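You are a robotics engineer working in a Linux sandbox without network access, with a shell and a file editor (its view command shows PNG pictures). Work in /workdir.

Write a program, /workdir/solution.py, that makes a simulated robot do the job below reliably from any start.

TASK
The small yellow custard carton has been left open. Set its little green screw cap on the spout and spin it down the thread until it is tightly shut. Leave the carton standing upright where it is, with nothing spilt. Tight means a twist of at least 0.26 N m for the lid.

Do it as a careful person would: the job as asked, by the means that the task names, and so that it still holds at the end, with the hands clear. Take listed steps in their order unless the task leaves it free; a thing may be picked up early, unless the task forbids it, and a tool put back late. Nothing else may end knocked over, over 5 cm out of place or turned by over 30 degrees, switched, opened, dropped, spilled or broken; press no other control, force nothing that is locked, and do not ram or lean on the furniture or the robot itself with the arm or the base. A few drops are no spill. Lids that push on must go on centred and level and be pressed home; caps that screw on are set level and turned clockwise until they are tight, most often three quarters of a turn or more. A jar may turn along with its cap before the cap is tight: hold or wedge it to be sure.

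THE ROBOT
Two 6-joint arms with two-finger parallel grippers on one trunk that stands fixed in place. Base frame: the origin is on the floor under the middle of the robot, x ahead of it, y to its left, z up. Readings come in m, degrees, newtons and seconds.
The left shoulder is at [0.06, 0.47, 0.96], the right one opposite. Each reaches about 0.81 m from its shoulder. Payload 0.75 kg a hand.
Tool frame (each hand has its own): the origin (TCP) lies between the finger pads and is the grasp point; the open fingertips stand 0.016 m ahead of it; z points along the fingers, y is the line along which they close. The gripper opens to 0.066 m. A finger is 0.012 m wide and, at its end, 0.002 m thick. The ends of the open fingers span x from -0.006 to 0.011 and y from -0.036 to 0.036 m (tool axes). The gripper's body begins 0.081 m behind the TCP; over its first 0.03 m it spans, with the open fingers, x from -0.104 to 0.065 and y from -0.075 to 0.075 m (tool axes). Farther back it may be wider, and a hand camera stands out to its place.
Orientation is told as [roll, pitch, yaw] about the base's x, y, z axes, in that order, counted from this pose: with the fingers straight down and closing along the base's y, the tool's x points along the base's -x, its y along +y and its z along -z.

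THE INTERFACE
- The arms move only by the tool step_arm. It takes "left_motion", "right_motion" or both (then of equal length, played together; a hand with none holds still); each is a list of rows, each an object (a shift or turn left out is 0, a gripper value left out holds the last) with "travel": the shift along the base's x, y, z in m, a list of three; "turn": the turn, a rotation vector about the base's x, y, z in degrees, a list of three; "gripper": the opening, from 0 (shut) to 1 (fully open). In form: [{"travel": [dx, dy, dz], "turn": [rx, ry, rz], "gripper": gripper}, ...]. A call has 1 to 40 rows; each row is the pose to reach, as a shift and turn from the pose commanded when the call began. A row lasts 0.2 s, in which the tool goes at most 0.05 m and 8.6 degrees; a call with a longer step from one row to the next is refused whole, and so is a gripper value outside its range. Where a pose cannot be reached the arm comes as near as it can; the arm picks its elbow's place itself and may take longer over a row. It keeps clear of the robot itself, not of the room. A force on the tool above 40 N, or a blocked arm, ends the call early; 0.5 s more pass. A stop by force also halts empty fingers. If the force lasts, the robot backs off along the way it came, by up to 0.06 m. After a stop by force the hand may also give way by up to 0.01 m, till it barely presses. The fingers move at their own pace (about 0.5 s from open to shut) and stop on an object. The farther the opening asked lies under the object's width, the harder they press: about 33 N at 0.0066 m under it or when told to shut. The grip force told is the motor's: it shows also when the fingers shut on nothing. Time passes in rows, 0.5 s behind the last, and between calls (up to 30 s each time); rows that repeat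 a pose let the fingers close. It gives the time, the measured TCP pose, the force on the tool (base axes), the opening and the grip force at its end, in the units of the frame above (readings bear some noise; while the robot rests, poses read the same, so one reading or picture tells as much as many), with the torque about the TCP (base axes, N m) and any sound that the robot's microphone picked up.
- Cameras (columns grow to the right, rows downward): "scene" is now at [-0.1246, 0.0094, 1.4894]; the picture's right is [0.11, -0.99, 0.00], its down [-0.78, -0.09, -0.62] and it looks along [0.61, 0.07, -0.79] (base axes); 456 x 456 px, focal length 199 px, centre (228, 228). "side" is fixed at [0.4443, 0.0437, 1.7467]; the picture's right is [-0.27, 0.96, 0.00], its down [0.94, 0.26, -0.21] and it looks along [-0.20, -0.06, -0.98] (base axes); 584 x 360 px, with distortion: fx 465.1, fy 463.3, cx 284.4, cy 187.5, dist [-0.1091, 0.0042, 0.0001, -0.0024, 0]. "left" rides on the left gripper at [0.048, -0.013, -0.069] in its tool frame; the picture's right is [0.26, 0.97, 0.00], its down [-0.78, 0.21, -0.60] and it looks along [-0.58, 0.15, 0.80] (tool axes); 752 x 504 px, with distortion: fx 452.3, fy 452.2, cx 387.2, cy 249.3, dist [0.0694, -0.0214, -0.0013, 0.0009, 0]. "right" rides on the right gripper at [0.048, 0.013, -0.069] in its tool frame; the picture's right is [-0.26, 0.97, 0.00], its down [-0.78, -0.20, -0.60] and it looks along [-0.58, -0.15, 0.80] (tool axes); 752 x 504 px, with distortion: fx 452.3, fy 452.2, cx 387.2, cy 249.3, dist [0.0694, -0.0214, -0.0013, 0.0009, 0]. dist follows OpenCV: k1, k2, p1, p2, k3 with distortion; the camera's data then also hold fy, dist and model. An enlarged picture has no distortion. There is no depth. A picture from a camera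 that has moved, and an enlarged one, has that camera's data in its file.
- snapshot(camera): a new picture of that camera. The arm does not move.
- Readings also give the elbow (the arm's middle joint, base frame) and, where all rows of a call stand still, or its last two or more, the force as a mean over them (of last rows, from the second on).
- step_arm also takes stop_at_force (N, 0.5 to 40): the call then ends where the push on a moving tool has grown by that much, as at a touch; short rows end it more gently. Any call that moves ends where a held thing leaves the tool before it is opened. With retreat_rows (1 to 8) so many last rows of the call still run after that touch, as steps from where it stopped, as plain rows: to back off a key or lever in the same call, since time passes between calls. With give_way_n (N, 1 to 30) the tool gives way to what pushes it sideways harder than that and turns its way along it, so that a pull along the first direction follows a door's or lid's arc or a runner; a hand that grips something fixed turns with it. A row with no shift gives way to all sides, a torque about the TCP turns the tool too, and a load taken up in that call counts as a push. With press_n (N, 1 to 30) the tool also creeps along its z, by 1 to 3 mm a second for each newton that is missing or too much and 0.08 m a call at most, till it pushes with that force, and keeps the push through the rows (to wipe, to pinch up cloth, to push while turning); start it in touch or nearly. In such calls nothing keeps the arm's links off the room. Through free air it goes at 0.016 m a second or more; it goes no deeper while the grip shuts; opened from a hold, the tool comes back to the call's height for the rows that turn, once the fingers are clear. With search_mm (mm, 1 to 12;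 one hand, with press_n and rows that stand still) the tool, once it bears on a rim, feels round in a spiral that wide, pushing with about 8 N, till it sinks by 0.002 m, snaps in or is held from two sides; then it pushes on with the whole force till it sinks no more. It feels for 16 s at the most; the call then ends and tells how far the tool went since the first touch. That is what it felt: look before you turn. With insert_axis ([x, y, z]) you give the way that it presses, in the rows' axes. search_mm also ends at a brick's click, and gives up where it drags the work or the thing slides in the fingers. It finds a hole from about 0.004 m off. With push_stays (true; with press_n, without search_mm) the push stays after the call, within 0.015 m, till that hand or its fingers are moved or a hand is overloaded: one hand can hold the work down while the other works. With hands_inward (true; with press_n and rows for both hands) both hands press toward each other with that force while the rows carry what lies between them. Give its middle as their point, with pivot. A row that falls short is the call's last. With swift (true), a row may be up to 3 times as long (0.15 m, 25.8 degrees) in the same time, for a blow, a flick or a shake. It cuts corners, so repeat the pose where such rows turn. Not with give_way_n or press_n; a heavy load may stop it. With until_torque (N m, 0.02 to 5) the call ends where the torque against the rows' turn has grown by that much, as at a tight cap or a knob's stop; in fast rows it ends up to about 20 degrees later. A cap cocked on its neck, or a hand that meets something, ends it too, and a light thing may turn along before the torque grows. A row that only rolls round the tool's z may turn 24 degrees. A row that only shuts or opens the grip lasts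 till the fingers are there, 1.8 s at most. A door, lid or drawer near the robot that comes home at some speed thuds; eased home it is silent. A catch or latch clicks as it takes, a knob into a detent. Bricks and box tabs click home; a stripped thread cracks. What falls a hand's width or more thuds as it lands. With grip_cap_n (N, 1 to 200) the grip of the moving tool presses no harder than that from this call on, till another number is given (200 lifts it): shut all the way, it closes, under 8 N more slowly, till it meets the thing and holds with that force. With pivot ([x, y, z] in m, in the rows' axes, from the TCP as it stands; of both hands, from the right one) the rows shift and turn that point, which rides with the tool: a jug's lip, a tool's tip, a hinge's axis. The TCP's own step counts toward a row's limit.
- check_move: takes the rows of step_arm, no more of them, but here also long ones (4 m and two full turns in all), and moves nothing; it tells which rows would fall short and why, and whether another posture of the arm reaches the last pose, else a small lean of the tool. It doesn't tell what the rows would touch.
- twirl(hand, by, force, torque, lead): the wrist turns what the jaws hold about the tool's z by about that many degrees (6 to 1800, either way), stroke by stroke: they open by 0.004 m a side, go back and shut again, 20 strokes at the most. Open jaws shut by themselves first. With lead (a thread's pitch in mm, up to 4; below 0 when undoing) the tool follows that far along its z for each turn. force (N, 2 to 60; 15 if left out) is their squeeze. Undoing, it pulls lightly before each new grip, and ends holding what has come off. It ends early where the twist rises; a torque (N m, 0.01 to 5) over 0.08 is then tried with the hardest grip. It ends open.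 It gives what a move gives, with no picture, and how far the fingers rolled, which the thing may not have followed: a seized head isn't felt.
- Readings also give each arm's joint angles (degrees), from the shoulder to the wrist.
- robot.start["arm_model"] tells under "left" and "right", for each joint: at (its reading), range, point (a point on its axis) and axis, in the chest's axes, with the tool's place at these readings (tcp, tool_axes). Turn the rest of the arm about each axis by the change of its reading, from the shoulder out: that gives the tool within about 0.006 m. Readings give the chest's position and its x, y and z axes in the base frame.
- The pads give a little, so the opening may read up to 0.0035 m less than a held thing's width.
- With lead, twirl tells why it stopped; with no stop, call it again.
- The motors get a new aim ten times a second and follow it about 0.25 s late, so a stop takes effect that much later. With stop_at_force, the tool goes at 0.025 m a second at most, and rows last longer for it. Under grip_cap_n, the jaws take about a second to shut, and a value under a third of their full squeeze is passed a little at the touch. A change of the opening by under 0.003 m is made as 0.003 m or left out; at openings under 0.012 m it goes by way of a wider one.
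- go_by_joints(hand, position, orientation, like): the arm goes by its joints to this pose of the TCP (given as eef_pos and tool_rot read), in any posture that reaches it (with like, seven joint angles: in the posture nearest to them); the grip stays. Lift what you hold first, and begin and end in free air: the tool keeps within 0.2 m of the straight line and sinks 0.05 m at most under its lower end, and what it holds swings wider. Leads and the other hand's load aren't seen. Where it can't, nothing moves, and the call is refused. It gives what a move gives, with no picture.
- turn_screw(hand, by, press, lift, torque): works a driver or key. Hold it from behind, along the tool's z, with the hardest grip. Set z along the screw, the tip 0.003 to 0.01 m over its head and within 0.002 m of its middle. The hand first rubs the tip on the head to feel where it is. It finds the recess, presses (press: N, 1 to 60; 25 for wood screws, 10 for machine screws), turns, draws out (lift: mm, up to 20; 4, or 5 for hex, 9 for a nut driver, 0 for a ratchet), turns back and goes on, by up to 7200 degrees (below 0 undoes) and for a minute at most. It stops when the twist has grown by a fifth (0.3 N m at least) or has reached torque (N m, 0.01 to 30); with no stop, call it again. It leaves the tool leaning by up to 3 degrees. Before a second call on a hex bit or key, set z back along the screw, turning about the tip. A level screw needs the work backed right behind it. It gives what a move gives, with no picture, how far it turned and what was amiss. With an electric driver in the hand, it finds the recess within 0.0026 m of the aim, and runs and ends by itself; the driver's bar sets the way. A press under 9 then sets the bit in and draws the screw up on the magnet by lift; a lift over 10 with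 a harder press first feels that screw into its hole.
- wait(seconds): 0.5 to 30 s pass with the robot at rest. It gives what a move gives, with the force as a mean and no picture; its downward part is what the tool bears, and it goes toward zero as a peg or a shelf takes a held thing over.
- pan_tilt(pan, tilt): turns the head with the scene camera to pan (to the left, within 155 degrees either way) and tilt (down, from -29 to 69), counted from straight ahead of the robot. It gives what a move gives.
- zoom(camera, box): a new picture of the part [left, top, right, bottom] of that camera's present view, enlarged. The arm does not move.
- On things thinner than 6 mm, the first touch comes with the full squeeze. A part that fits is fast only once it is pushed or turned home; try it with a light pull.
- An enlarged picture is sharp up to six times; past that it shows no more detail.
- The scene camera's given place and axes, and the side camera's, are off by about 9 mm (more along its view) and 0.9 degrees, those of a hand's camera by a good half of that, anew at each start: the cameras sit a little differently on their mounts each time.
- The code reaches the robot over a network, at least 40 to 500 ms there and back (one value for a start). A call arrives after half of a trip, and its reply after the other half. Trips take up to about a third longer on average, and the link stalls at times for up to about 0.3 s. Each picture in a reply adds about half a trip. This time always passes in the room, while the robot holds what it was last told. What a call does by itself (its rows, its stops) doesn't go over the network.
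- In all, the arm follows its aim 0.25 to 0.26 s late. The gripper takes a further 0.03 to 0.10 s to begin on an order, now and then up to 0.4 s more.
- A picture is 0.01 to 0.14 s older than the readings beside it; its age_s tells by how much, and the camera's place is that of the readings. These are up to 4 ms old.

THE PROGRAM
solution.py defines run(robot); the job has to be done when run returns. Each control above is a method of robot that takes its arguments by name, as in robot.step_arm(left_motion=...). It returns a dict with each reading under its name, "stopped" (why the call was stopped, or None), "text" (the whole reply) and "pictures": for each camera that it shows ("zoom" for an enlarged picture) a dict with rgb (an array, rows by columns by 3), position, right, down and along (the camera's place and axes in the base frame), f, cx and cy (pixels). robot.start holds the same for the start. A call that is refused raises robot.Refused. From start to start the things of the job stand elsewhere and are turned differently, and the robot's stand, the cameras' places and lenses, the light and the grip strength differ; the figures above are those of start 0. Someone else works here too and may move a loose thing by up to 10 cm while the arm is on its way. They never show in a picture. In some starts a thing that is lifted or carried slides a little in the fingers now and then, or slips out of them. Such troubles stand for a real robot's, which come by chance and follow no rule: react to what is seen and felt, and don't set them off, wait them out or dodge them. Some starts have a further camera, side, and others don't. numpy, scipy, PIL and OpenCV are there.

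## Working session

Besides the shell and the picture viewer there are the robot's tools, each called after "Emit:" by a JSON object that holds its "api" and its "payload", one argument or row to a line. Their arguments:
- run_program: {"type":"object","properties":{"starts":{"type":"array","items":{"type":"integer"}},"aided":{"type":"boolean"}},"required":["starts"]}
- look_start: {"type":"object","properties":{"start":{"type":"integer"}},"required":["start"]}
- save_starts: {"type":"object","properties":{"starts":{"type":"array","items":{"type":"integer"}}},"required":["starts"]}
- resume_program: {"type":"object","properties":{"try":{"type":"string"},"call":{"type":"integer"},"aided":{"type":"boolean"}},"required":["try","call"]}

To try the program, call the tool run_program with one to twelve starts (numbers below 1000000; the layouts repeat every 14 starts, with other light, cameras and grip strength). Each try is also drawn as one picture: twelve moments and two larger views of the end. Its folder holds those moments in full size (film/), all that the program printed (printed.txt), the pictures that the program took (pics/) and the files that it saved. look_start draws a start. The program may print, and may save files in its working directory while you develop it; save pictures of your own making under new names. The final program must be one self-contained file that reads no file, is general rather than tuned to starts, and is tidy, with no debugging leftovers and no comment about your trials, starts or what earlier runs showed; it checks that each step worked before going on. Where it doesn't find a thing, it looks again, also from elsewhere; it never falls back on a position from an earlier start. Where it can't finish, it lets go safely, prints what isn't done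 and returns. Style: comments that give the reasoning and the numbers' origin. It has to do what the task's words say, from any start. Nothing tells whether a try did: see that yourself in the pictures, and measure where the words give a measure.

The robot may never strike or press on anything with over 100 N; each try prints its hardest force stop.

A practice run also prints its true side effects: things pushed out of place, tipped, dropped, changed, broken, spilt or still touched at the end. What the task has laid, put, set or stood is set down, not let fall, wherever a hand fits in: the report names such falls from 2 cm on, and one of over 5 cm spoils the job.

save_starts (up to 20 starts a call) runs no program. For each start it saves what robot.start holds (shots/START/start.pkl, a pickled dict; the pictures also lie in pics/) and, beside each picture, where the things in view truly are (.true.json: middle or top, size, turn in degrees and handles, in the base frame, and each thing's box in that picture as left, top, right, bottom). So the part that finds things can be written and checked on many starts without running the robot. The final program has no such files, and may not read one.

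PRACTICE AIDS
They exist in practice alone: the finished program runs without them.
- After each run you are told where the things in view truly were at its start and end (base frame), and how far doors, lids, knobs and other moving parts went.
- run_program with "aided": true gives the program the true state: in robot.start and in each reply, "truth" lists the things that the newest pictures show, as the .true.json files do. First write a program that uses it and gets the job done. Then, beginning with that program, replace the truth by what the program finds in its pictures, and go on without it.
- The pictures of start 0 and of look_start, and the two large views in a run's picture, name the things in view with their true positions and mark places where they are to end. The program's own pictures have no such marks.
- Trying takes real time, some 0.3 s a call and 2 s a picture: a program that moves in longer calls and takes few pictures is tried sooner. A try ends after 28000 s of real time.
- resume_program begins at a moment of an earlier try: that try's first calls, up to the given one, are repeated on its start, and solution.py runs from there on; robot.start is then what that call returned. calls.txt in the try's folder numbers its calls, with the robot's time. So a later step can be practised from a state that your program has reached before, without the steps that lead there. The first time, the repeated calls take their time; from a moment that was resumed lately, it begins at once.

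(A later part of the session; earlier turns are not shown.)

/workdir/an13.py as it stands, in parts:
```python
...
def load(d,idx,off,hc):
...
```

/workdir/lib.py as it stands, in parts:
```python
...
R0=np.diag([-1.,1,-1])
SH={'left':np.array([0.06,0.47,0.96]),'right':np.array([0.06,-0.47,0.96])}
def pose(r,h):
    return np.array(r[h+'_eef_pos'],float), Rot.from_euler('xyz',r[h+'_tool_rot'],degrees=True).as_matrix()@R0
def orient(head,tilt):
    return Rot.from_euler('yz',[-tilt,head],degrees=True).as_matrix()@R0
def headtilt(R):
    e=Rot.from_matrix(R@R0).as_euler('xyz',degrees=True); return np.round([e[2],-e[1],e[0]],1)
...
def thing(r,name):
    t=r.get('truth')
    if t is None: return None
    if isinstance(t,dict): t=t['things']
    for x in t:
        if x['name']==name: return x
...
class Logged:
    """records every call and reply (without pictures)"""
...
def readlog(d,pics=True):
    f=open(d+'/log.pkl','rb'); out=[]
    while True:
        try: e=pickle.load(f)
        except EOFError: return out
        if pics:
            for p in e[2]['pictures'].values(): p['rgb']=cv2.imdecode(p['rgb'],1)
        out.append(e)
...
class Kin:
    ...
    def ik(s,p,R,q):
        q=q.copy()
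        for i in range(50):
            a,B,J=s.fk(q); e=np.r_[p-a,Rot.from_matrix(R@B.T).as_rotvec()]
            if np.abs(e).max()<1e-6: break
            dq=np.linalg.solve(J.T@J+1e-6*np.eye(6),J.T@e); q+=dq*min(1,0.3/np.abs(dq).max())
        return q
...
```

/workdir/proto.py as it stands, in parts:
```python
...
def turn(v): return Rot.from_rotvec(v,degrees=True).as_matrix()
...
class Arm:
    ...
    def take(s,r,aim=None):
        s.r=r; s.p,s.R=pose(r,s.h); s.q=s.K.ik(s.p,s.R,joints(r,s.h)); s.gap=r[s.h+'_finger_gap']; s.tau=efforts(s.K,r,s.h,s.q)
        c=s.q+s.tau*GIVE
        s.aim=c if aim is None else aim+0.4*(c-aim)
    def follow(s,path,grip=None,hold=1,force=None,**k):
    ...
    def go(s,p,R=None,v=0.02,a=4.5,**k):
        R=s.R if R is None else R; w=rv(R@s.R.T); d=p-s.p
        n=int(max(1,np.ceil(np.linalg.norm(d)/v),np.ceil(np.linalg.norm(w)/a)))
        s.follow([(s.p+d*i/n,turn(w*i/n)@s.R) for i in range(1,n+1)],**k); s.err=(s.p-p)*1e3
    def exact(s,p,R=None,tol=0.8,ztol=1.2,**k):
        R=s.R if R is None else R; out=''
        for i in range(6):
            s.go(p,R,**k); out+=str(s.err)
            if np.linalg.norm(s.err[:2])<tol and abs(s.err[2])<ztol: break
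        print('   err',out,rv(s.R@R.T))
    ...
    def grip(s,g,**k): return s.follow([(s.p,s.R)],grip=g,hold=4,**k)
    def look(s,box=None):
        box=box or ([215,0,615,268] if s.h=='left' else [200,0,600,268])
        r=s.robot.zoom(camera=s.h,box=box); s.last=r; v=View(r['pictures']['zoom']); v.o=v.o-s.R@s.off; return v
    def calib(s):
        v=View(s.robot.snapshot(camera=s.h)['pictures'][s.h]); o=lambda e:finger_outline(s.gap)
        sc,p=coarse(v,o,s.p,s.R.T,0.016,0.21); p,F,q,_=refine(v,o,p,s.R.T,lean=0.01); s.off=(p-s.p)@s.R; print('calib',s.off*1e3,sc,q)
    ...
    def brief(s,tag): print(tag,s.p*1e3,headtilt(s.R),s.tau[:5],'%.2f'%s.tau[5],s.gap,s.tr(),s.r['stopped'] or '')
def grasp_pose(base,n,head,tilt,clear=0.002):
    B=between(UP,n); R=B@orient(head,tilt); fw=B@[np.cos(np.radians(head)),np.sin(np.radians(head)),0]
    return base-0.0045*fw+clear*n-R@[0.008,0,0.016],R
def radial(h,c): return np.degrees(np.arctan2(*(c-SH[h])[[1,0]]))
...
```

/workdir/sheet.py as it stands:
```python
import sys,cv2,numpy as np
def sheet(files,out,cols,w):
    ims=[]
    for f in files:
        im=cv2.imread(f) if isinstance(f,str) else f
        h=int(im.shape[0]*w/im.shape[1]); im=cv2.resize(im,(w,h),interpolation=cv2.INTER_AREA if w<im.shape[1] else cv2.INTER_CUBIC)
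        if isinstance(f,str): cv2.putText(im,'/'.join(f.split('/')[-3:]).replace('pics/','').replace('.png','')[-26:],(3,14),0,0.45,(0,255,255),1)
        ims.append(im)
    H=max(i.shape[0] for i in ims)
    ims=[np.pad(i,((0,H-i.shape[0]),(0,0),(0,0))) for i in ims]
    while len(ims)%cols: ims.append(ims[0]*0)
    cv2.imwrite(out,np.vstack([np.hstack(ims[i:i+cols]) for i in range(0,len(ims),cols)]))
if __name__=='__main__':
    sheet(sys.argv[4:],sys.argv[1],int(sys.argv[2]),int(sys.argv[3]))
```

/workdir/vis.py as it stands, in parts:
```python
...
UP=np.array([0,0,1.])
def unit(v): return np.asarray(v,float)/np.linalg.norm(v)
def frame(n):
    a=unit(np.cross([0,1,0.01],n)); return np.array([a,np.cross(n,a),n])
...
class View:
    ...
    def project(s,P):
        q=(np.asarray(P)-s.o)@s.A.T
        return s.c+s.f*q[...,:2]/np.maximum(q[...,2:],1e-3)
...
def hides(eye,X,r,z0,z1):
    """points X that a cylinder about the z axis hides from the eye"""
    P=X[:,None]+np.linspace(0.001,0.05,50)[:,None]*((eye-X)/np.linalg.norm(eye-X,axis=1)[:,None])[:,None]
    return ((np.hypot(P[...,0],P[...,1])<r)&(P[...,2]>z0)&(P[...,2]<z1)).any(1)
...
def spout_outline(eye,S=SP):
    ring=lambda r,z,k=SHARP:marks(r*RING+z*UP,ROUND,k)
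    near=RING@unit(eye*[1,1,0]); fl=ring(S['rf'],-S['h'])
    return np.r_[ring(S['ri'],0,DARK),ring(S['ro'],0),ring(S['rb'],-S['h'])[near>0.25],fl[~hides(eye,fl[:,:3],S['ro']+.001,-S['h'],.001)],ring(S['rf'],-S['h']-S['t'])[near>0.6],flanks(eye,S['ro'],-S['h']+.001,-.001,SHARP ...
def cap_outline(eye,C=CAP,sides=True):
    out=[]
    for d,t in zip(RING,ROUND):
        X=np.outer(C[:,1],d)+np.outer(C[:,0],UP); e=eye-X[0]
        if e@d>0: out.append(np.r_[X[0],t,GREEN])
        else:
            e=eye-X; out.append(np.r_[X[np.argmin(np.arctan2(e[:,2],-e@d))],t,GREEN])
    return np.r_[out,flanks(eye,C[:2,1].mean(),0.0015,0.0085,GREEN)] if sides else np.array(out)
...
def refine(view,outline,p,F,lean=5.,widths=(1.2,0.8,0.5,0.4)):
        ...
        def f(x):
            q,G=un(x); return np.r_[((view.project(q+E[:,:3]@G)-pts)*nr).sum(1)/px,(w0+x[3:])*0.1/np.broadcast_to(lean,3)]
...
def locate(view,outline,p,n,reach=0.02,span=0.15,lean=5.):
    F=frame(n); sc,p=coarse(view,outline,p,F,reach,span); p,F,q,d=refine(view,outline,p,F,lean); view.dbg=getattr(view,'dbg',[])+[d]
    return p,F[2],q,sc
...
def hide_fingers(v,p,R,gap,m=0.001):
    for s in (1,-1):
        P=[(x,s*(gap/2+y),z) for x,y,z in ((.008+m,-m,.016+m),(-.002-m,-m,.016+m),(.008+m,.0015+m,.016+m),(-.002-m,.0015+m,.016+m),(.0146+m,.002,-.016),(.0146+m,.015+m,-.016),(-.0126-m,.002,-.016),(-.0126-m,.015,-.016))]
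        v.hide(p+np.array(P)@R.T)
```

```bash
cd /workdir; cat >> vis.py <<'E'
def capped_outline(eye,depth,sides=True):
    S=spout_outline(eye-depth*UP); S[:,2]+=depth
    return np.r_[cap_outline(eye,sides=sides),S[~hides(eye,S[:,:3],0.0138,0,0.011)&(S[:,2]<0)]]
def locate_capped(v,c,n,sides,reach=0.015):
    c,n,q,sc=locate(v,lambda e:cap_outline(e,sides=sides),c,n,reach,reach*8,lean=2); F=frame(n); best=None
    def fit(d,c,F,widths): 
        p,G,q,(E,_,_,good)=refine(v,lambda e:capped_outline(e,d,sides),c,F,lean=3,widths=widths); return q,d,p,G
    q,d,c,F=max((fit(d,c,F,(0.6,0.4)) for d in np.arange(-0.001,0.0086,0.0005)),key=lambda x:x[0])
    fits=[fit(d+x,c,F,(0.3,)) for x in np.linspace(-0.0004,0.0004,9)]; w=np.array([f[0] for f in fits]); w=np.maximum(w-w.max()+0.08,0); d=sum(a*f[1] for a,f in zip(w,fits))/w.sum()
    q,d,c,F=fit(d,c,F,(0.3,0.3))
    return c,F[2],d,q
E
python3 - <<'E'
s=open('/workdir/proto.py').read()
s=s.replace("""        n=int(max(1,np.ceil(np.linalg.norm(d)/v),np.ceil(np.linalg.norm(w)/a)))
        s.follow(""","""        n=min(34,int(max(1,np.ceil(np.linalg.norm(d)/v),np.ceil(np.linalg.norm(w)/a))))
        s.follow(""")
s+='''
def capped(A,c,n,reach=0.015,tag=''):
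    v=A.look(); hide_fingers(v,A.p,A.R,A.gap,0.0004); c,n,d,q=locate_capped(v,c,n,A.gap>0.03,reach)
    print('  ',tag,'capped',c*1e3,np.degrees(n[:2]),'depth %.2f q %.2f'%(d*1e3,q),'in tool',(c-A.p)@A.R*1e3,(n@A.R*57.3)[:2]); return c,n,d
'''
open('/workdir/proto.py','w').write(s)
E
cat > an14.py <<'E'
from proto import *
sp,sn,hc,hn,off,st=pickle.load(open('state7.pkl','rb'))
off10=pickle.load(open('state10.pkl','rb'))[3]
for d,off in (('runs/008_start3',off),('runs/010_start7',off10),('runs/011_start7',off10)):
    for i,(name,k,r) in enumerate(readlog(d)):
        if 'left_eef_pos' in r: p,R=pose(r,'left'); gap=r['left_finger_gap']
        if name!='zoom' or p[2]<1: continue
        v=View(r['pictures']['zoom']); v.o=v.o-R@off; hide_fingers(v,p,R,gap,0.0004); t=time.time()
        c,n,dd,q=locate_capped(v,p+R@hc,UP,gap>.03); print(i,headtilt(R),gap,c*1e3,n[:2]*57.3,'%.2f %.2f'%(dd*1e3,q),'%.1fs'%(time.time()-t),thing(r,'lid')['tilt'])
E
python3 an14.py; tail -12 runs/011_start7/calls.txt
```

```text
1 [-4.8 35.3 -2.1] 0.026 [ 457.1  128.4 1016.1] [1.7 1.6] 4.60 0.88 0.4s 1
10 [-76.6  35.7  -1.5] 0.043 [ 449.5  125.3 1017.6] [2.5 0.1] 5.40 0.75 0.4s 0
12 [-7.8 31.7  2.5] 0.0429 [ 450.1  128.6 1016.6] [1.1 1.1] 5.59 0.86 0.5s 0
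15 [-5.4 34.8 -1.2] 0.0261 [ 451.5  128.8 1015.5] [0.6 1.5] 5.51 0.82 0.4s 0
24 [-77.4  35.1  -0.1] 0.043 [ 448.5  125.4 1016.4] [2.5 0.6] 6.19 0.76 0.5s 0
26 [-8.1 32.   2.2] 0.043 [ 451.3  128.7 1014.5] [0.4 1.1] 6.10 0.86 0.4s 0
29 [-4.2 33.8 -1.3] 0.0262 [ 449.8  129.9 1014.9] [1. 1.] 6.16 0.87 0.4s 0
38 [-75.8  34.5  -1. ] 0.0433 [ 444.9  126.9 1015.4] [2.7 0.6] 6.84 0.73 0.4s 0
40 [-7.5 31.8  2.3] 0.0432 [ 446.7  130.3 1014. ] [0.8 0.8] 7.05 0.77 0.4s 0
44 [-4.8 34.2 -1.6] 0.026 [ 447.9  130.7 1013.8] [0.9 1.4] 6.89 0.91 0.4s 0
53 [-76.8  34.4  -0.4] 0.043 [ 444.7  130.7 1015.1] [2.6 0.3] 7.43 0.81 0.4s 0
55 [-7.9 31.9  2. ] 0.043 [ 447.   134.3 1013.2] [0.5 1.1] 7.54 0.83 0.5s 0
60 [-4.6 34.4 -1.4] 0.026 [ 447.7  134.1 1013.3] [0.8 1. ] 7.37 0.89 0.4s 0
69 [-76.3  35.3  -0.7] 0.0431 [ 444.3  134.7 1014.8] [2.6 0.6] 7.36 0.71 0.4s 0
71 [-7.4 31.9  1.8] 0.043 [ 444.   138.1 1015. ] [1.9 1.3] 7.55 0.60 0.4s 0
76 [-5.1 33.8 -1. ] 0.0261 [ 446.8  137.7 1013.4] [1.1 0.9] 7.41 0.88 0.4s 0
85 [-77.4  34.1   0.2] 0.0432 [ 444.6  137.9 1014.9] [2.5 0.3] 7.38 0.71 0.4s 0
87 [-8.  32.   2.5] 0.0432 [ 446.9  141.1 1013.2] [0.5 1.3] 7.48 0.84 0.4s 0
16 [-5.7 25.   0.3] 0.0261 [ 391.6  187.6 1039.4] [ 1.5 -1.1] 6.66 0.51 0.4s 2
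18 [-6.1 24.3  1.4] 0.0261 [ 398.9  193.3 1027.6] [ 2.  -2.1] 8.51 0.47 0.4s 1
20 [-6.2 24.7  1.7] 0.0261 [ 400.2  194.3 1024.1] [ 0.9 -2.2] 6.01 0.58 0.4s 1
22 [-6.6 25.3  1.7] 0.0261 [ 401.2  194.3 1015.6] [ 0.2 -2. ] 4.64 0.92 0.4s 1
24 [-63.7  23.3  -4.3] 0.0261 [ 398.3  195.6 1013.5] [ 4.8 -1.5] 5.10 0.80 0.4s 3
28 [59.2  2.3  4.5] 0.043 [ 393.7  198.2 1016.2] [ 0.2 -3.2] 5.01 0.72 0.5s 0
35 [60.8 -6.7 18.1] 0.043 [ 397.3  189.3 1032.9] [-21.9 -11. ] 7.00 0.25 0.4s 0
42 [ 62.6  19.4 -14.4] 0.0 [ 396.5  199.2 1016.9] [ 0.8 -0.2] 5.40 0.80 0.4s 0
3 [50.1  1.8  4.5] 0.043 [ 394.1  196.  1021.1] [-1.9  1.4] 6.48 0.32 0.5s 0
6 [51.1 10.3 -4.7] 0.043 [ 395.1  199.  1016. ] [ 0.1 -2.7] 5.09 0.71 0.5s 0
13 [50.5  3.4 -0.2] 0.0262 [ 395.3  201.9 1011.7] [ 0.3 12.3] 0.54 0.38 0.5s 0
38 55.2 s zoom
39 57.2 s step_arm
40 59.1 s step_arm
41 61.0 s step_arm
42 62.9 s step_arm
43 64.7 s step_arm
44 66.6 s step_arm
45 68.5 s step_arm
46 70.3 s step_arm
47 72.2 s step_arm
48 73.9 s step_arm
49 75.1 s step_arm
```

```bash
cd /workdir; cat > solution.py <<'E'
import sys,os,time
sys.path.insert(0,'/workdir')
from proto import *
def run(robot):
    robot=Logged(robot)
    _,_,_,off,st=pickle.load(open('/workdir/state10.pkl','rb'))
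    A=Arm(robot,'left',st); A.off=off; n=unit([0.002,-0.05,1]); c=np.array([.392,.2,1.0145]); head=75
    A.go(A.p+[0,0,0.02]); p,R=grasp_pose(c+n*0.012,n,head,0); A.go(p,R)
    for back in (0.005,0.0,0):
        c2,n2,d=capped(A,c,n)
        if n2@n>0.998: c,n=c2,n2
        p,R=grasp_pose(c,n,head,0); A.exact(p+n*back+R[:,0]*0.0035,R,tol=0.6,ztol=1)
    A.grip(0); A.brief('shut')
    p,R=A.p,A.R; a=0; z=R[:,2]
    for N,steps in ((5,[10]*3+[5]*5),(12,[5]*5),(20,[5]*5),(28,[5]*6)):
        for s in steps:
            a+=s; A.go(p,turn(a*z)@R,force=-n*N,hold=4,a=3); l,k=thing(A.r,'lid'),thing(A.r,'custard carton')
            print(N,a,A.p*1e3,headtilt(A.R),'F',np.array(A.r['left_wrist_force']),'%.2f'%A.tau[5],'rel',l['yaw']-k['yaw'],'carton',k['yaw'],k['tilt'],A.r['stopped'] or '')
    A.free=False; A.grip(0.65); A.free=True; A.brief('open'); capped(A,c,n); A.go(A.p+[0,0,.04])
E
```

```text
(no output)
```

Emit:
{"api": "resume_program", "payload": {
  "try": "runs/011_start7",
  "call": 48,
  "aided": true
}}

```text
start 7: the program ran to its end; ended at 125 s after 51 calls; force stops 0; side effects: none; picture: runs/012_start7/film.png
truly, at the start (base frame, m): custard carton middle [0.393, 0.188, 0.956], turned -1.0 degrees; mug middle [0.61, 0.281, 1.294], turned -129.0 degrees; mug middle [0.613, 0.445, 1.294], turned -120.0 degrees; mug middle [0.609, 0.113, 1.294], turned -122.0 degrees; fruit bowl middle [0.55, 0.55, 0.932], turned 90.0 degrees; lid middle [0.41, 0.0, 0.895], turned 90.0 degrees; apple middle [0.66, 0.15, 0.92], turned 90.0 degrees; mug middle [0.731, 0.278, 1.294], turned -127.0 degrees; soup bowl middle [0.668, -0.258, 1.281], turned -90.0 degrees; mug middle [0.727, 0.449, 1.294], turned -126.0 degrees
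truly, at the end (base frame, m): custard carton middle [0.388, 0.192, 0.956], turned -30.0 degrees; lid middle [0.388, 0.192, 1.022], turned -137.0 degrees; apple middle [0.66, 0.15, 0.92], turned 90.0 degrees; apple middle [0.66, 0.05, 0.92], turned 140.0 degrees; soup bowl middle [0.668, -0.258, 1.281], turned -90.0 degrees; mug middle [0.609, 0.113, 1.294], turned -122.0 degrees; dresser top drawer middle [0.482, -0.242, 0.739], slid to 0.0 (shut 0.0, open 0.3); apple middle [0.66, -0.15, 0.92], turned -120.0 degrees; apple middle [0.66, -0.05, 0.923], turned -170.0 degrees; mug middle [0.61, 0.281, 1.294], turned -129.0 degrees; soup bowl middle [0.664, -0.057, 1.281], turned -89.0 degrees
truly, parts that move: dresser top drawer slides from 0 (shut) to 300 (open) mm: 0 at the start, 0 to 0 on the way, 0 at the end
6.7] -0.03 rel -107.0 carton -29.0 0 
5 30 [ 375.8  182.7 1044.3] [141.    6.8  -6.1] F [-8.8  7.9 -5. ] -0.04 rel -107.0 carton -29.0 0 
5 35 [ 375.4  182.2 1044. ] [140.8   6.8  -6.1] F [-3.7  5.6 -1.4] -0.02 rel -107.0 carton -29.0 0 
5 40 [ 374.8  181.4 1044.1] [140.7   6.8  -6.1] F [-0.4  0.8  4.7] 0.03 rel -107.0 carton -29.0 0 
5 45 [ 373.1  180.  1043.7] [140.3   6.8  -6.3] F [ 4.1 -3.3  6.5] 0.05 rel -107.0 carton -29.0 0 
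5 50 [ 372.5  179.5 1043.5] [140.2   6.9  -6.3] F [ 3.7 -3.   7.4] 0.04 rel -107.0 carton -29.0 0 
5 55 [ 371.2  178.1 1041. ] [140.    6.9  -6.3] F [ 5.  -4.3  7.3] -0.04 rel -107.0 carton -29.0 0 
12 60 [ 370.4  177.8 1040.4] [139.9   7.1  -6.3] F [-2.3  2.4  1. ] -0.05 rel -107.0 carton -29.0 0 
12 65 [ 369.6  177.9 1037.2] [139.7   7.4  -6.3] F [ 4.1 -2.4  7.5] 0.00 rel -107.0 carton -29.0 0 
12 70 [ 369.1  177.2 1034.9] [139.6   7.7  -6.4] F [-4.7  6.1 -0.2] -0.05 rel -107.0 carton -29.0 0 
12 75 [ 368.   176.  1034.2] [139.4   7.8  -6.4] F [ 3.4 -2.6  6.8] -0.02 rel -107.0 carton -29.0 0 
12 80 [ 367.9  175.9 1030.9] [139.4   8.2  -6.4] F [-2.7  4.2  1.2] 0.01 rel -107.0 carton -29.0 0 
20 85 [ 365.6  174.7 1023.4] [139.    9.3  -6.6] F [ 3.2 -1.7  6.9] -0.02 rel -107.0 carton -29.0 0 
20 90 [ 365.   173.1 1017.5] [138.8  10.1  -6.7] F [-2.7  3.2  0.3] -0.05 rel -107.0 carton -29.0 0 
20 95 [ 363.4  172.2 1015.4] [138.6  10.3  -6.7] F [ 3.1 -3.   6.9] 0.02 rel -107.0 carton -29.0 0 
20 100 [ 363.4  172.  1013.1] [138.6  10.6  -6.8] F [ 1.4 -0.4  4.8] -0.00 rel -107.0 carton -29.0 0 
20 105 [ 362.3  170.8 1011.5] [138.3  10.8  -6.8] F [ 2.5 -1.8  5.3] -0.01 rel -107.0 carton -29.0 0 
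28 110 [ 361.2  169.5 1002.6] [138.1  11.8  -6.9] F [ 2.5 -2.9  6.8] -0.01 rel -107.0 carton -29.0 0 
28 115 [359.3 169.9 998.4] [137.9  12.4  -6.8] F [ 2.7 -2.6  7.6] -0.03 rel -107.0 carton -29.0 0 
28 120 [358.4 169.1 996. ] [137.7  12.7  -6.8] F [ 3.4 -2.5  7.1] -0.04 rel -107.0 carton -29.0 0 
28 125 [357.1 168.9 991.8] [137.6  13.2  -6.9] F [0.7 0.  4.8] 0.02 rel -107.0 carton -29.0 0 
28 130 [356.2 168.8 989.4] [137.5  13.7  -6.9] F [ 2.4 -2.   6.2] -0.07 rel -107.0 carton -29.0 0 
28 135 [355.6 168.  985.8] [137.4  14.   -7. ] F [ 2.5 -1.9  6.7] -0.06 rel -107.0 carton -29.0 0 
open [354.1 167.4 986.5] [137.3  14.3  -7. ] [ 0.  -0.2 -2.1  0.   0.3] -0.01 0.0426 lid [ 396  207 1023] yaw -136 tilt 7 cus [392 200 958] yaw -29 tilt 7 
    capped [ 406.1  201.2 1011. ] [ 0.7 -3.5] depth -1.00 q 0.00 in tool [  8.8 -63.  -20. ] [-11.3  -4.7]
```

```bash
cd /workdir; cat runs/012_start7/printed.txt | cut -c1-170
```

```text
    capped [ 390.2  200.5 1015.4] [ 0.8 -3.7] depth 6.96 q 0.77 in tool [-1.8  0.2 29.5] [-5.3 -2.2]
   err [ 2.9 -3.6  6.1][ 1.1 -5.   5.2][ 0.3 -5.4  5.3][-0.6 -6.5  5.5][-0.9 -6.7  5.5][-2.1 -7.5  5. ] [ 6.7 -5.  67.8]
    capped [ 390.5  200.7 1015.5] [ 0.9 -3.9] depth 6.98 q 0.73 in tool [ 0.  -6.2 28.8] [-4.8 -2.3]
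   err [-3.3 -8.7 10. ][-4.  -9.4 10.3][ -4.9 -10.3  10. ][ -5.6 -10.9   9.6][ -6.5 -11.3   9.7][ -7.  -11.7   9.7] [ 6.4 -5.8 66.8]
    capped [ 390.5  200.8 1015.7] [ 0.7 -3.5] depth 7.00 q 0.76 in tool [  1.  -11.7  28.7] [-4.8 -2.9]
   err [ -8.4 -13.2   9.2][ -9.1 -14.    9.3][ -9.4 -14.2   9.1][-10.5 -15.3   9.3][-11.4 -15.8   9. ][-11.6 -15.8   9. ] [ 6.2 -6.3 65.7]
shut [ 379.   184.4 1046. ] [141.4   6.3  -6. ] [ 0.4  0.9 -0.5  0.   0.3] 0.01 0.0 lid [ 388  192 1022] yaw -136 tilt 0 cus [388 192 956] yaw -29 tilt 0 
5 10 [ 378.2  183.5 1045.2] [141.3   6.3  -6. ] F [ 5.7 -5.6  6.6] -0.05 rel -107.0 carton -29.0 0 
5 20 [ 377.2  182.4 1044.5] [141.1   6.3  -6. ] F [ 4.9 -5.5  6.7] -0.03 rel -107.0 carton -29.0 0 
5 30 [ 375.8  182.7 1044.3] [141.    6.8  -6.1] F [-8.8  7.9 -5. ] -0.04 rel -107.0 carton -29.0 0 
5 35 [ 375.4  182.2 1044. ] [140.8   6.8  -6.1] F [-3.7  5.6 -1.4] -0.02 rel -107.0 carton -29.0 0 
5 40 [ 374.8  181.4 1044.1] [140.7   6.8  -6.1] F [-0.4  0.8  4.7] 0.03 rel -107.0 carton -29.0 0 
5 45 [ 373.1  180.  1043.7] [140.3   6.8  -6.3] F [ 4.1 -3.3  6.5] 0.05 rel -107.0 carton -29.0 0 
5 50 [ 372.5  179.5 1043.5] [140.2   6.9  -6.3] F [ 3.7 -3.   7.4] 0.04 rel -107.0 carton -29.0 0 
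5 55 [ 371.2  178.1 1041. ] [140.    6.9  -6.3] F [ 5.  -4.3  7.3] -0.04 rel -107.0 carton -29.0 0 
12 60 [ 370.4  177.8 1040.4] [139.9   7.1  -6.3] F [-2.3  2.4  1. ] -0.05 rel -107.0 carton -29.0 0 
12 65 [ 369.6  177.9 1037.2] [139.7   7.4  -6.3] F [ 4.1 -2.4  7.5] 0.00 rel -107.0 carton -29.0 0 
12 70 [ 369.1  177.2 1034.9] [139.6   7.7  -6.4] F [-4.7  6.1 -0.2] -0.05 rel -107.0 carton -29.0 0 
12 75 [ 368.   176.  1034.2] [139.4   7.8  -6.4] F [ 3.4 -2.6  6.8] -0.02 rel -107.0 carton -29.0 0 
12 80 [ 367.9  175.9 1030.9] [139.4   8.2  -6.4] F [-2.7  4.2  1.2] 0.01 rel -107.0 carton -29.0 0 
20 85 [ 365.6  174.7 1023.4] [139.    9.3  -6.6] F [ 3.2 -1.7  6.9] -0.02 rel -107.0 carton -29.0 0 
20 90 [ 365.   173.1 1017.5] [138.8  10.1  -6.7] F [-2.7  3.2  0.3] -0.05 rel -107.0 carton -29.0 0 
20 95 [ 363.4  172.2 1015.4] [138.6  10.3  -6.7] F [ 3.1 -3.   6.9] 0.02 rel -107.0 carton -29.0 0 
20 100 [ 363.4  172.  1013.1] [138.6  10.6  -6.8] F [ 1.4 -0.4  4.8] -0.00 rel -107.0 carton -29.0 0 
20 105 [ 362.3  170.8 1011.5] [138.3  10.8  -6.8] F [ 2.5 -1.8  5.3] -0.01 rel -107.0 carton -29.0 0 
28 110 [ 361.2  169.5 1002.6] [138.1  11.8  -6.9] F [ 2.5 -2.9  6.8] -0.01 rel -107.0 carton -29.0 0 
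28 115 [359.3 169.9 998.4] [137.9  12.4  -6.8] F [ 2.7 -2.6  7.6] -0.03 rel -107.0 carton -29.0 0 
28 120 [358.4 169.1 996. ] [137.7  12.7  -6.8] F [ 3.4 -2.5  7.1] -0.04 rel -107.0 carton -29.0 0 
28 125 [357.1 168.9 991.8] [137.6  13.2  -6.9] F [0.7 0.  4.8] 0.02 rel -107.0 carton -29.0 0 
28 130 [356.2 168.8 989.4] [137.5  13.7  -6.9] F [ 2.4 -2.   6.2] -0.07 rel -107.0 carton -29.0 0 
28 135 [355.6 168.  985.8] [137.4  14.   -7. ] F [ 2.5 -1.9  6.7] -0.06 rel -107.0 carton -29.0 0 
open [354.1 167.4 986.5] [137.3  14.3  -7. ] [ 0.  -0.2 -2.1  0.   0.3] -0.01 0.0426 lid [ 396  207 1023] yaw -136 tilt 7 cus [392 200 958] yaw -29 tilt 7 
    capped [ 406.1  201.2 1011. ] [ 0.7 -3.5] depth -1.00 q 0.00 in tool [  8.8 -63.  -20. ] [-11.3  -4.7]
```

```bash
cd /workdir; python3 - <<'E'
s=open('solution.py').read()
s=s.replace("A.go(A.p+[0,0,0.02]); p,R=","A.go(A.p+[0,0,0.02]); A.go(*grasp_pose(c+n*0.02,n,-30,0)); p,R=").replace("head=75","head=60")
s=s.replace("    p,R=A.p,A.R; a=0","    assert 0.024<A.gap<0.028\n    p,R=A.p,A.R; a=0")
open('solution.py','w').write(s)
E
```

```text
(no output)
```

Emit:
{"api": "resume_program", "payload": {
  "try": "runs/011_start7",
  "call": 48,
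  "aided": true
}}

```text
start 7: the program ran to its end; ended at 152 s after 45 calls; force stops 0; side effects: none; picture: runs/013_start7/film.png
truly, at the start (base frame, m): custard carton middle [0.393, 0.188, 0.956], turned -1.0 degrees; mug middle [0.61, 0.281, 1.294], turned -129.0 degrees; mug middle [0.613, 0.445, 1.294], turned -120.0 degrees; mug middle [0.609, 0.113, 1.294], turned -122.0 degrees; fruit bowl middle [0.55, 0.55, 0.932], turned 90.0 degrees; lid middle [0.41, 0.0, 0.895], turned 90.0 degrees; apple middle [0.66, 0.15, 0.92], turned 90.0 degrees; mug middle [0.731, 0.278, 1.294], turned -127.0 degrees; soup bowl middle [0.668, -0.258, 1.281], turned -90.0 degrees; mug middle [0.727, 0.449, 1.294], turned -126.0 degrees
truly, at the end (base frame, m): custard carton middle [0.389, 0.195, 0.956], turned -104.0 degrees; lid middle [0.389, 0.195, 1.021], turned 104.0 degrees; apple middle [0.66, 0.15, 0.92], turned 90.0 degrees; mug middle [0.609, 0.113, 1.294], turned -122.0 degrees; mug middle [0.61, 0.281, 1.294], turned -129.0 degrees; apple middle [0.66, 0.05, 0.92], turned 140.0 degrees; soup bowl middle [0.668, -0.258, 1.281], turned -90.0 degrees; dresser top drawer middle [0.482, -0.242, 0.739], slid to 0.0 (shut 0.0, open 0.3); apple middle [0.66, -0.15, 0.92], turned -120.0 degrees; apple middle [0.66, -0.05, 0.923], turned -170.0 degrees; mug middle [0.613, 0.445, 1.294], turned -120.0 degrees; mug middle [0.729, 0.112, 1.294], turned -127.0 degrees; mug middle [0.731, 0.278, 1.294], turned -127.0 degrees; soup bowl middle [0.664, -0.057, 1.281], turned -89.0 degrees; fruit bowl middle [0.55, 0.55, 0.932], turned 90.0 degrees
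truly, parts that move: dresser top drawer slides from 0 (shut) to 300 (open) mm: 0 at the start, 0 to 0 on the way, 0 at the end
0.06 rel -120.0 carton -35.0 1 
5 30 [ 394.   199.5 1031.1] [29.8  1.4  2.9] F [ 16.3 -13.2   4.3] -0.05 rel -125.0 carton -40.0 0 
5 35 [ 393.7  199.7 1031.4] [25.4  1.2  3.2] F [-1.2  3.2  6.2] -0.07 rel -129.0 carton -41.0 0 
5 40 [ 392.9  199.2 1031.5] [20.   1.   3.2] F [ 15.8 -11.4   8.5] -0.08 rel -135.0 carton -40.0 1 
5 45 [ 393.2  198.3 1031.3] [15.2  0.7  3.3] F [-8.3 10.1  6.6] -0.07 rel -139.0 carton -41.0 1 
5 50 [ 392.6  197.9 1031.3] [9.8 0.2 3.2] F [ 16.1 -11.5   6.6] -0.03 rel 219.0 carton -44.0 1 
5 55 [ 390.8  197.2 1031.5] [ 5.2 -0.1  3.4] F [ 13.3 -10.8   4.7] -0.04 rel 220.0 carton -49.0 2 
12 60 [ 393.2  199.  1031. ] [ 0.4 -0.3  3.3] F [-3.4  3.7 18.3] -0.16 rel 216.0 carton -50.0 0 
12 65 [ 392.1  198.1 1030.6] [-4.9 -0.7  3.3] F [ 6.9 -5.9  5.1] -0.07 rel 213.0 carton -52.0 0 
12 70 [ 391.4  197.2 1030.8] [-9.8 -1.1  2.9] F [ 3.2 -3.9  7.4] -0.20 rel 214.0 carton -57.0 0 
12 75 [ 390.8  197.5 1030.9] [-15.1  -1.6   2.9] F [-4.6  3.1 15.1] -0.22 rel 212.0 carton -60.0 0 
12 80 [ 391.9  198.7 1030.8] [-20.7  -1.8   2.9] F [-0.2 -2.3  4.2] -0.10 rel 212.0 carton -65.0 0 
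20 85 [ 391.6  198.9 1030.6] [-24.5  -1.6   2.8] F [ 10.5 -10.3  24.9] -0.28 rel 210.0 carton -66.0 0 
20 90 [ 391.6  198.8 1030.3] [-29.6  -2.2   2.7] F [-10.6   7.6  20.2] -0.28 rel 208.0 carton -67.0 0 
20 95 [ 392.7  199.3 1030.2] [-35.1  -2.5   2.5] F [-10.4   9.3  10.9] -0.20 rel 208.0 carton -72.0 0 
20 100 [ 393.3  199.4 1030. ] [-39.8  -2.7   2.4] F [ 3.4 -2.  13. ] -0.25 rel 208.0 carton -76.0 0 
20 105 [ 392.5  199.6 1030. ] [-45.4  -2.6   1.9] F [ 10.6 -10.9  21.6] -0.22 rel 208.0 carton -82.0 0 
28 110 [ 392.   199.8 1027.6] [-50.6  -3.6   1.5] F [-10.8   8.8  24.5] -0.07 rel 208.0 carton -82.0 0 
28 115 [ 392.6  199.6 1027.2] [-54.9  -3.6   1.2] F [-11.4  10.4   9.3] -0.14 rel 208.0 carton -86.0 0 
28 120 [ 393.   199.4 1027.1] [-59.3  -3.6   1. ] F [-1.7  2.8 17.3] -0.31 rel 208.0 carton -90.0 0 
28 125 [ 392.9  199.4 1027. ] [-64.6  -3.5   0.6] F [ 5.3 -3.3 19.6] -0.28 rel 207.0 carton -94.0 0 
28 130 [ 392.4  199.9 1027.3] [-70.2  -3.8   0.1] F [-2.8  1.9 14.7] -0.25 rel 208.0 carton -100.0 0 
28 135 [ 393.2  200.2 1027.4] [-75.   -3.8  -0.1] F [-3.9  4.3 17.3] -0.27 rel 208.0 carton -104.0 0 
open [ 394.2  197.5 1030. ] [-75.9  -2.9  -0.1] [-0.  -3.4 -2.7  0.1  0.3] -0.07 0.0427 lid [ 389  195 1021] yaw 104 tilt 0 cus [389 195 956] yaw -104 tilt 0 
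    capped [ 392.8  200.2 1013.5] [ 1.2 -3.3] depth 7.01 q 0.75 in tool [ 2.1 -0.6 16.6] [-0.6  0.3]
```

```bash
cd /workdir; head -16 runs/013_start7/printed.txt | cut -c1-170
```

```text
    capped [ 392.1  201.  1013.8] [-0.1 -3.3] depth 6.19 q 0.71 in tool [ 2.5 -1.3 31.5] [-0.4  0.8]
   err [0.6 1.1 1.3][-0.5 -0.1  1. ] [-0.1 -0.1  0.1]
    capped [ 392.5  200.7 1014. ] [ 0.1 -3.1] depth 6.88 q 0.73 in tool [-0.2 -0.8 23.8] [-0.3 -0.2]
   err [ 0.2 -0.9 -1.7][-0.6  0.7  2.3][0.2 0.6 0.7][ 1.  -0.3  0.3][-0.1 -0.1 -0.3] [ 0.1 -0.1  0. ]
    capped [ 392.2  200.3 1014. ] [ 0.2 -3.6] depth 6.56 q 0.73 in tool [ 0.4 -0.  17.6] [ 0.2 -0.3]
   err [-0.3 -0.5 -1.4][-0.7 -0.3  0.1][-0.3 -0.6 -0.2][ 0.1 -0.4 -0.4] [-0. -0.  0.]
shut [ 392.4  198.7 1031.5] [59.9  3.   1.9] [-0.1  0.1 -0.2 -0.1  0.2] 0.01 0.0262 lid [ 388  192 1022] yaw -135 tilt 0 cus [388 192 957] yaw -29 tilt 0 
5 10 [ 392.4  198.8 1031.4] [50.4  2.4  2.3] F [ 2.  -2.1 10.8] -0.04 rel -116.0 carton -29.0 0 
5 20 [ 393.6  199.  1031.7] [39.9  2.   3.1] F [-11.1   9.8  -0.6] -0.06 rel -120.0 carton -35.0 1 
5 30 [ 394.   199.5 1031.1] [29.8  1.4  2.9] F [ 16.3 -13.2   4.3] -0.05 rel -125.0 carton -40.0 0 
5 35 [ 393.7  199.7 1031.4] [25.4  1.2  3.2] F [-1.2  3.2  6.2] -0.07 rel -129.0 carton -41.0 0 
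5 40 [ 392.9  199.2 1031.5] [20.   1.   3.2] F [ 15.8 -11.4   8.5] -0.08 rel -135.0 carton -40.0 1 
5 45 [ 393.2  198.3 1031.3] [15.2  0.7  3.3] F [-8.3 10.1  6.6] -0.07 rel -139.0 carton -41.0 1 
5 50 [ 392.6  197.9 1031.3] [9.8 0.2 3.2] F [ 16.1 -11.5   6.6] -0.03 rel 219.0 carton -44.0 1 
5 55 [ 390.8  197.2 1031.5] [ 5.2 -0.1  3.4] F [ 13.3 -10.8   4.7] -0.04 rel 220.0 carton -49.0 2 
12 60 [ 393.2  199.  1031. ] [ 0.4 -0.3  3.3] F [-3.4  3.7 18.3] -0.16 rel 216.0 carton -50.0 0 
```

```bash
cd /workdir; cat > solution.py <<'E'
import sys,os,time
sys.path.insert(0,'/workdir')
from proto import *
def posture(A,p,R):
    q=A.K.ik(p,R,A.q); q=(q+np.pi)%(2*np.pi)-np.pi
    if abs(q[3])>np.pi/2: q=A.K.ik(p,R,q*[1,1,1,1,-1,1]-np.pi*np.array([0,0,0,np.sign(q[3]),0,np.sign(q[5])]))
    return q
def by_joints(A,p,R):
    q=np.degrees(posture(A,p,R)); r=A.robot.go_by_joints(hand=A.h,position=p.tolist(),orientation=Rot.from_matrix(R@R0).as_euler('xyz',degrees=True).tolist(),like=np.insert(q,2,0).tolist()); A.take(r)
    print('joints',q,np.degrees(A.q),(A.p-p)*1e3,r['stopped'])
def zoom_at(robot,v,p,size):
    u=v.project(p); robot.zoom(camera='scene',box=[int(u[0]-size/2),int(u[1]-size/2),int(u[0]-size/2)+size,int(u[1]-size/2)+size])
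def run(robot):
    robot=Logged(robot)
    A=Arm(robot,'left'); B=Arm(robot,'right')
    A.go(np.array([.3,.42,1.12]),orient(-20,25),v=.04); B.go(np.array([.3,-.42,1.12]),orient(20,25),v=.04)
    r=robot.snapshot(camera='scene'); v=View(r['pictures']['scene']); c=np.array(thing(r,'lid')['centre']); k=thing(r,'custard carton'); m=np.array(k['centre'])
    zoom_at(robot,v,c,76); zoom_at(robot,v,m,76)
    if np.linalg.norm(m-SH['left'])>np.linalg.norm(m-SH['right']): A,B=B,A
    B.calib(); A.calib()
    sp=np.r_[m[:2],1.023]; hd=radial(A.h,m); t=33 if np.linalg.norm(m-SH[A.h])<.61 else 45
    p,R=grasp_pose(sp,UP,hd,t); A.go(p+[0,0,.04]-R[:,2]*.05,R); robot.snapshot(camera=A.h); A.exact(p+[0,0,.02],R,tol=2,ztol=2); robot.snapshot(camera=A.h); A.look()
    rb=radial(B.h,m); d=(k['yaw']-rb+90)%180-90; R=orient(rb+np.clip(d,-30,30),88); g=np.r_[m[:2],.98]-R[:,2]*.016
    by_joints(B,g-R[:,2]*.2+[0,0,.08],R)
    for back in (.12,.08): B.exact(g-R[:,2]*back,R,tol=2,ztol=3); robot.snapshot(camera=B.h); B.brief('standoff')
    robot.snapshot(camera='scene'); robot.snapshot(camera=A.h)
E
```

```text
(no output)
```

Emit:
{"api": "run_program", "payload": {
  "starts": [1,10,13],
  "aided": true
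}}

```text
start 1: the program crashed; ended at 6 s after 3 calls; force stops 0; side effects: none; picture: runs/014_start1/film.png
truly, at the start (base frame, m): custard carton middle [0.527, -0.032, 0.956], turned 173.0 degrees; lid middle [0.46, -0.05, 0.895], turned 90.0 degrees; mug middle [0.659, 0.063, 1.294], turned -122.0 degrees; mug middle [0.66, 0.232, 1.294], turned -129.0 degrees
truly, at the end (base frame, m): custard carton middle [0.527, -0.032, 0.956], turned 173.0 degrees; fruit bowl middle [0.6, 0.5, 0.932], turned 90.0 degrees; mug middle [0.663, 0.395, 1.294], turned -120.0 degrees; mug middle [0.66, 0.232, 1.294], turned -129.0 degrees
Traceback (most recent call last):
  File "solution.py", line 17, in run
    r=robot.snapshot(camera='scene'); v=View(r['pictures']['scene']); c=np.array(thing(r,'lid')['centre']); k=thing(r,'custard carton'); m=np.array(k['centre'])
                                                                                 ~~~~~~~~~~~~~~^^^^^^^^^^
TypeError: 'NoneType' object is not subscriptable

start 10: the program crashed; ended at 6 s after 3 calls; force stops 0; side effects: none; picture: runs/014_start10/film.png
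truly, at the start (base frame, m): custard carton middle [0.448, 0.122, 0.956], turned 57.0 degrees; lid middle [0.46, 0.0, 0.895], turned 90.0 degrees; mug middle [0.659, 0.113, 1.294], turned -122.0 degrees; mug middle [0.66, 0.281, 1.294], turned -129.0 degrees
truly, at the end (base frame, m): custard carton middle [0.448, 0.122, 0.956], turned 57.0 degrees; fruit bowl middle [0.6, 0.55, 0.932], turned 90.0 degrees; mug middle [0.663, 0.445, 1.294], turned -120.0 degrees; mug middle [0.66, 0.281, 1.294], turned -129.0 degrees
Traceback (most recent call last):
  File "solution.py", line 17, in run
    r=robot.snapshot(camera='scene'); v=View(r['pictures']['scene']); c=np.array(thing(r,'lid')['centre']); k=thing(r,'custard carton'); m=np.array(k['centre'])
                                                                                 ~~~~~~~~~~~~~~^^^^^^^^^^
TypeError: 'NoneType' object is not subscriptable

start 13: the program ran to its end; ended at 30 s after 22 calls; force stops 0; side effects: none; picture: runs/014_start13/film.png
truly, at the start (base frame, m): custard carton middle [0.528, 0.161, 0.956], turned 40.0 degrees; lid middle [0.41, -0.1, 0.895], turned 90.0 degrees; mug middle [0.609, 0.013, 1.294], turned -122.0 degrees; soup bowl middle [0.665, -0.157, 1.281], turned -89.0 degrees; apple middle [0.66, -0.05, 0.92], turned 140.0 degrees; apple middle [0.66, -0.15, 0.923], turned -170.0 degrees; fruit bowl middle [0.55, 0.45, 0.932], turned 90.0 degrees
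truly, at the end (base frame, m): custard carton middle [0.528, 0.161, 0.956], turned 40.0 degrees; lid middle [0.41, -0.1, 0.895], turned 90.0 degrees; apple middle [0.66, 0.05, 0.92], turned 90.0 degrees; mug middle [0.61, 0.182, 1.294], turned -129.0 degrees; apple middle [0.66, -0.05, 0.92], turned 140.0 degrees; mug middle [0.609, 0.013, 1.294], turned -122.0 degrees; mug middle [0.613, 0.345, 1.294], turned -120.0 degrees; mug middle [0.731, 0.178, 1.294], turned -127.0 degrees; fruit bowl middle [0.55, 0.45, 0.932], turned 90.0 degrees; mug middle [0.729, 0.012, 1.294], turned -127.0 degrees; apple middle [0.66, -0.15, 0.923], turned -170.0 degrees; mug middle [0.727, 0.349, 1.294], turned -126.0 degrees; soup bowl middle [0.665, -0.157, 1.281], turned -89.0 degrees; apple middle [0.66, -0.25, 0.92], turned -120.0 degrees
truly, parts that move: dresser top drawer slides from 0 (shut) to 300 (open) mm: 0 at the start, 0 to 0 on the way, 0 at the end
calib [ 2.  -3.5 -6.3] 0.99438405 0.9833333333333333
calib [-1.2 -0.8  1.4] 0.99999934 1.0
   err [-1.3 -0.7 -2.1][-0.2 -0.7  0.5] [ 0.1  0.  -0.3]
joints [ 67.6  15.7 106.1  46.8 -39.5 -38.3] [ 67.5  15.8 107.   47.  -38.9 -38.2] [ -0.3  -2.4 -10.2] None
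   err [-0.8 -1.6 -4.3][0.6 2.6 2.8][-1.   0.6 -0.4] [0.2 0.  0.4]
standoff [422.9  74.2 984.3] [34.1 88.1  6.3] [-0.   0.5  2.4 -0.1 -0.4] -0.06 0.0661 lid [ 410 -100  895] yaw 90 tilt 0 cus [528 161 956] yaw 40 tilt 0 
   err [-0.  -0.6 -2.4] [ 0.2  0.4 -0. ]
standoff [454.5  98.7 981. ] [28.3 87.8 11.7] [-0.5  1.9 -2.4  0.   0.4] 0.02 0.0661 lid [ 410 -100  895] yaw 90 tilt 0 cus [528 161 956] yaw 40 tilt 0
```

```bash
cd /workdir; ls runs/014_start13/pics runs/014_start1/pics | grep png | tr '\n' ' '; python3 sheet.py v/a.png 4 456 runs/014_start1/pics/0*3_scene.png runs/014_start10/pics/0*3_scene.png $(ls runs/014_start13/pics/*.png | grep -v 000_)
```

```text
000_left.png 000_right.png 000_scene.png 000_side.png 004_scene.png 000_left.png 000_right.png 000_scene.png 000_side.png 004_scene.png 005_zoom.png 006_zoom.png 007_right.png 008_left.png 011_left.png 014_left.png 015_zoom.png 021_right.png 024_right.png 025_scene.png 026_left.png [ WARN:0@0.007] global loadsave.cpp:275 findDecoder imread_('runs/014_start1/pics/0*3_scene.png'): can't open/read file: check file path/integrity
Traceback (most recent call last):
  File "/workdir/sheet.py", line 14, in <module>
    sheet(sys.argv[4:],sys.argv[1],int(sys.argv[2]),int(sys.argv[3]))
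    ~~~~~^^^^^^^^^^^^^^^^^^^^^^^^^^^^^^^^^^^^^^^^^^^^^^^^^^^^^^^^^^^^
  File "/workdir/sheet.py", line 6, in sheet
    h=int(im.shape[0]*w/im.shape[1]); im=cv2.resize(im,(w,h),interpolation=cv2.INTER_AREA if w<im.shape[1] else cv2.INTER_CUBIC)
          ^^^^^^^^
AttributeError: 'NoneType' object has no attribute 'shape'
```

```bash
cd /workdir; P=runs/014_start13/pics; python3 sheet.py v/a.png 4 400 runs/014_start1/pics/004_scene.png runs/014_start10/pics/004_scene.png $P/004_scene.png $P/025_scene.png $P/005_zoom.png $P/006_zoom.png $P/011_left.png $P/014_left.png $P/021_right.png $P/024_right.png $P/026_left.png $P/015_zoom.png
```

```text
(no output)
```

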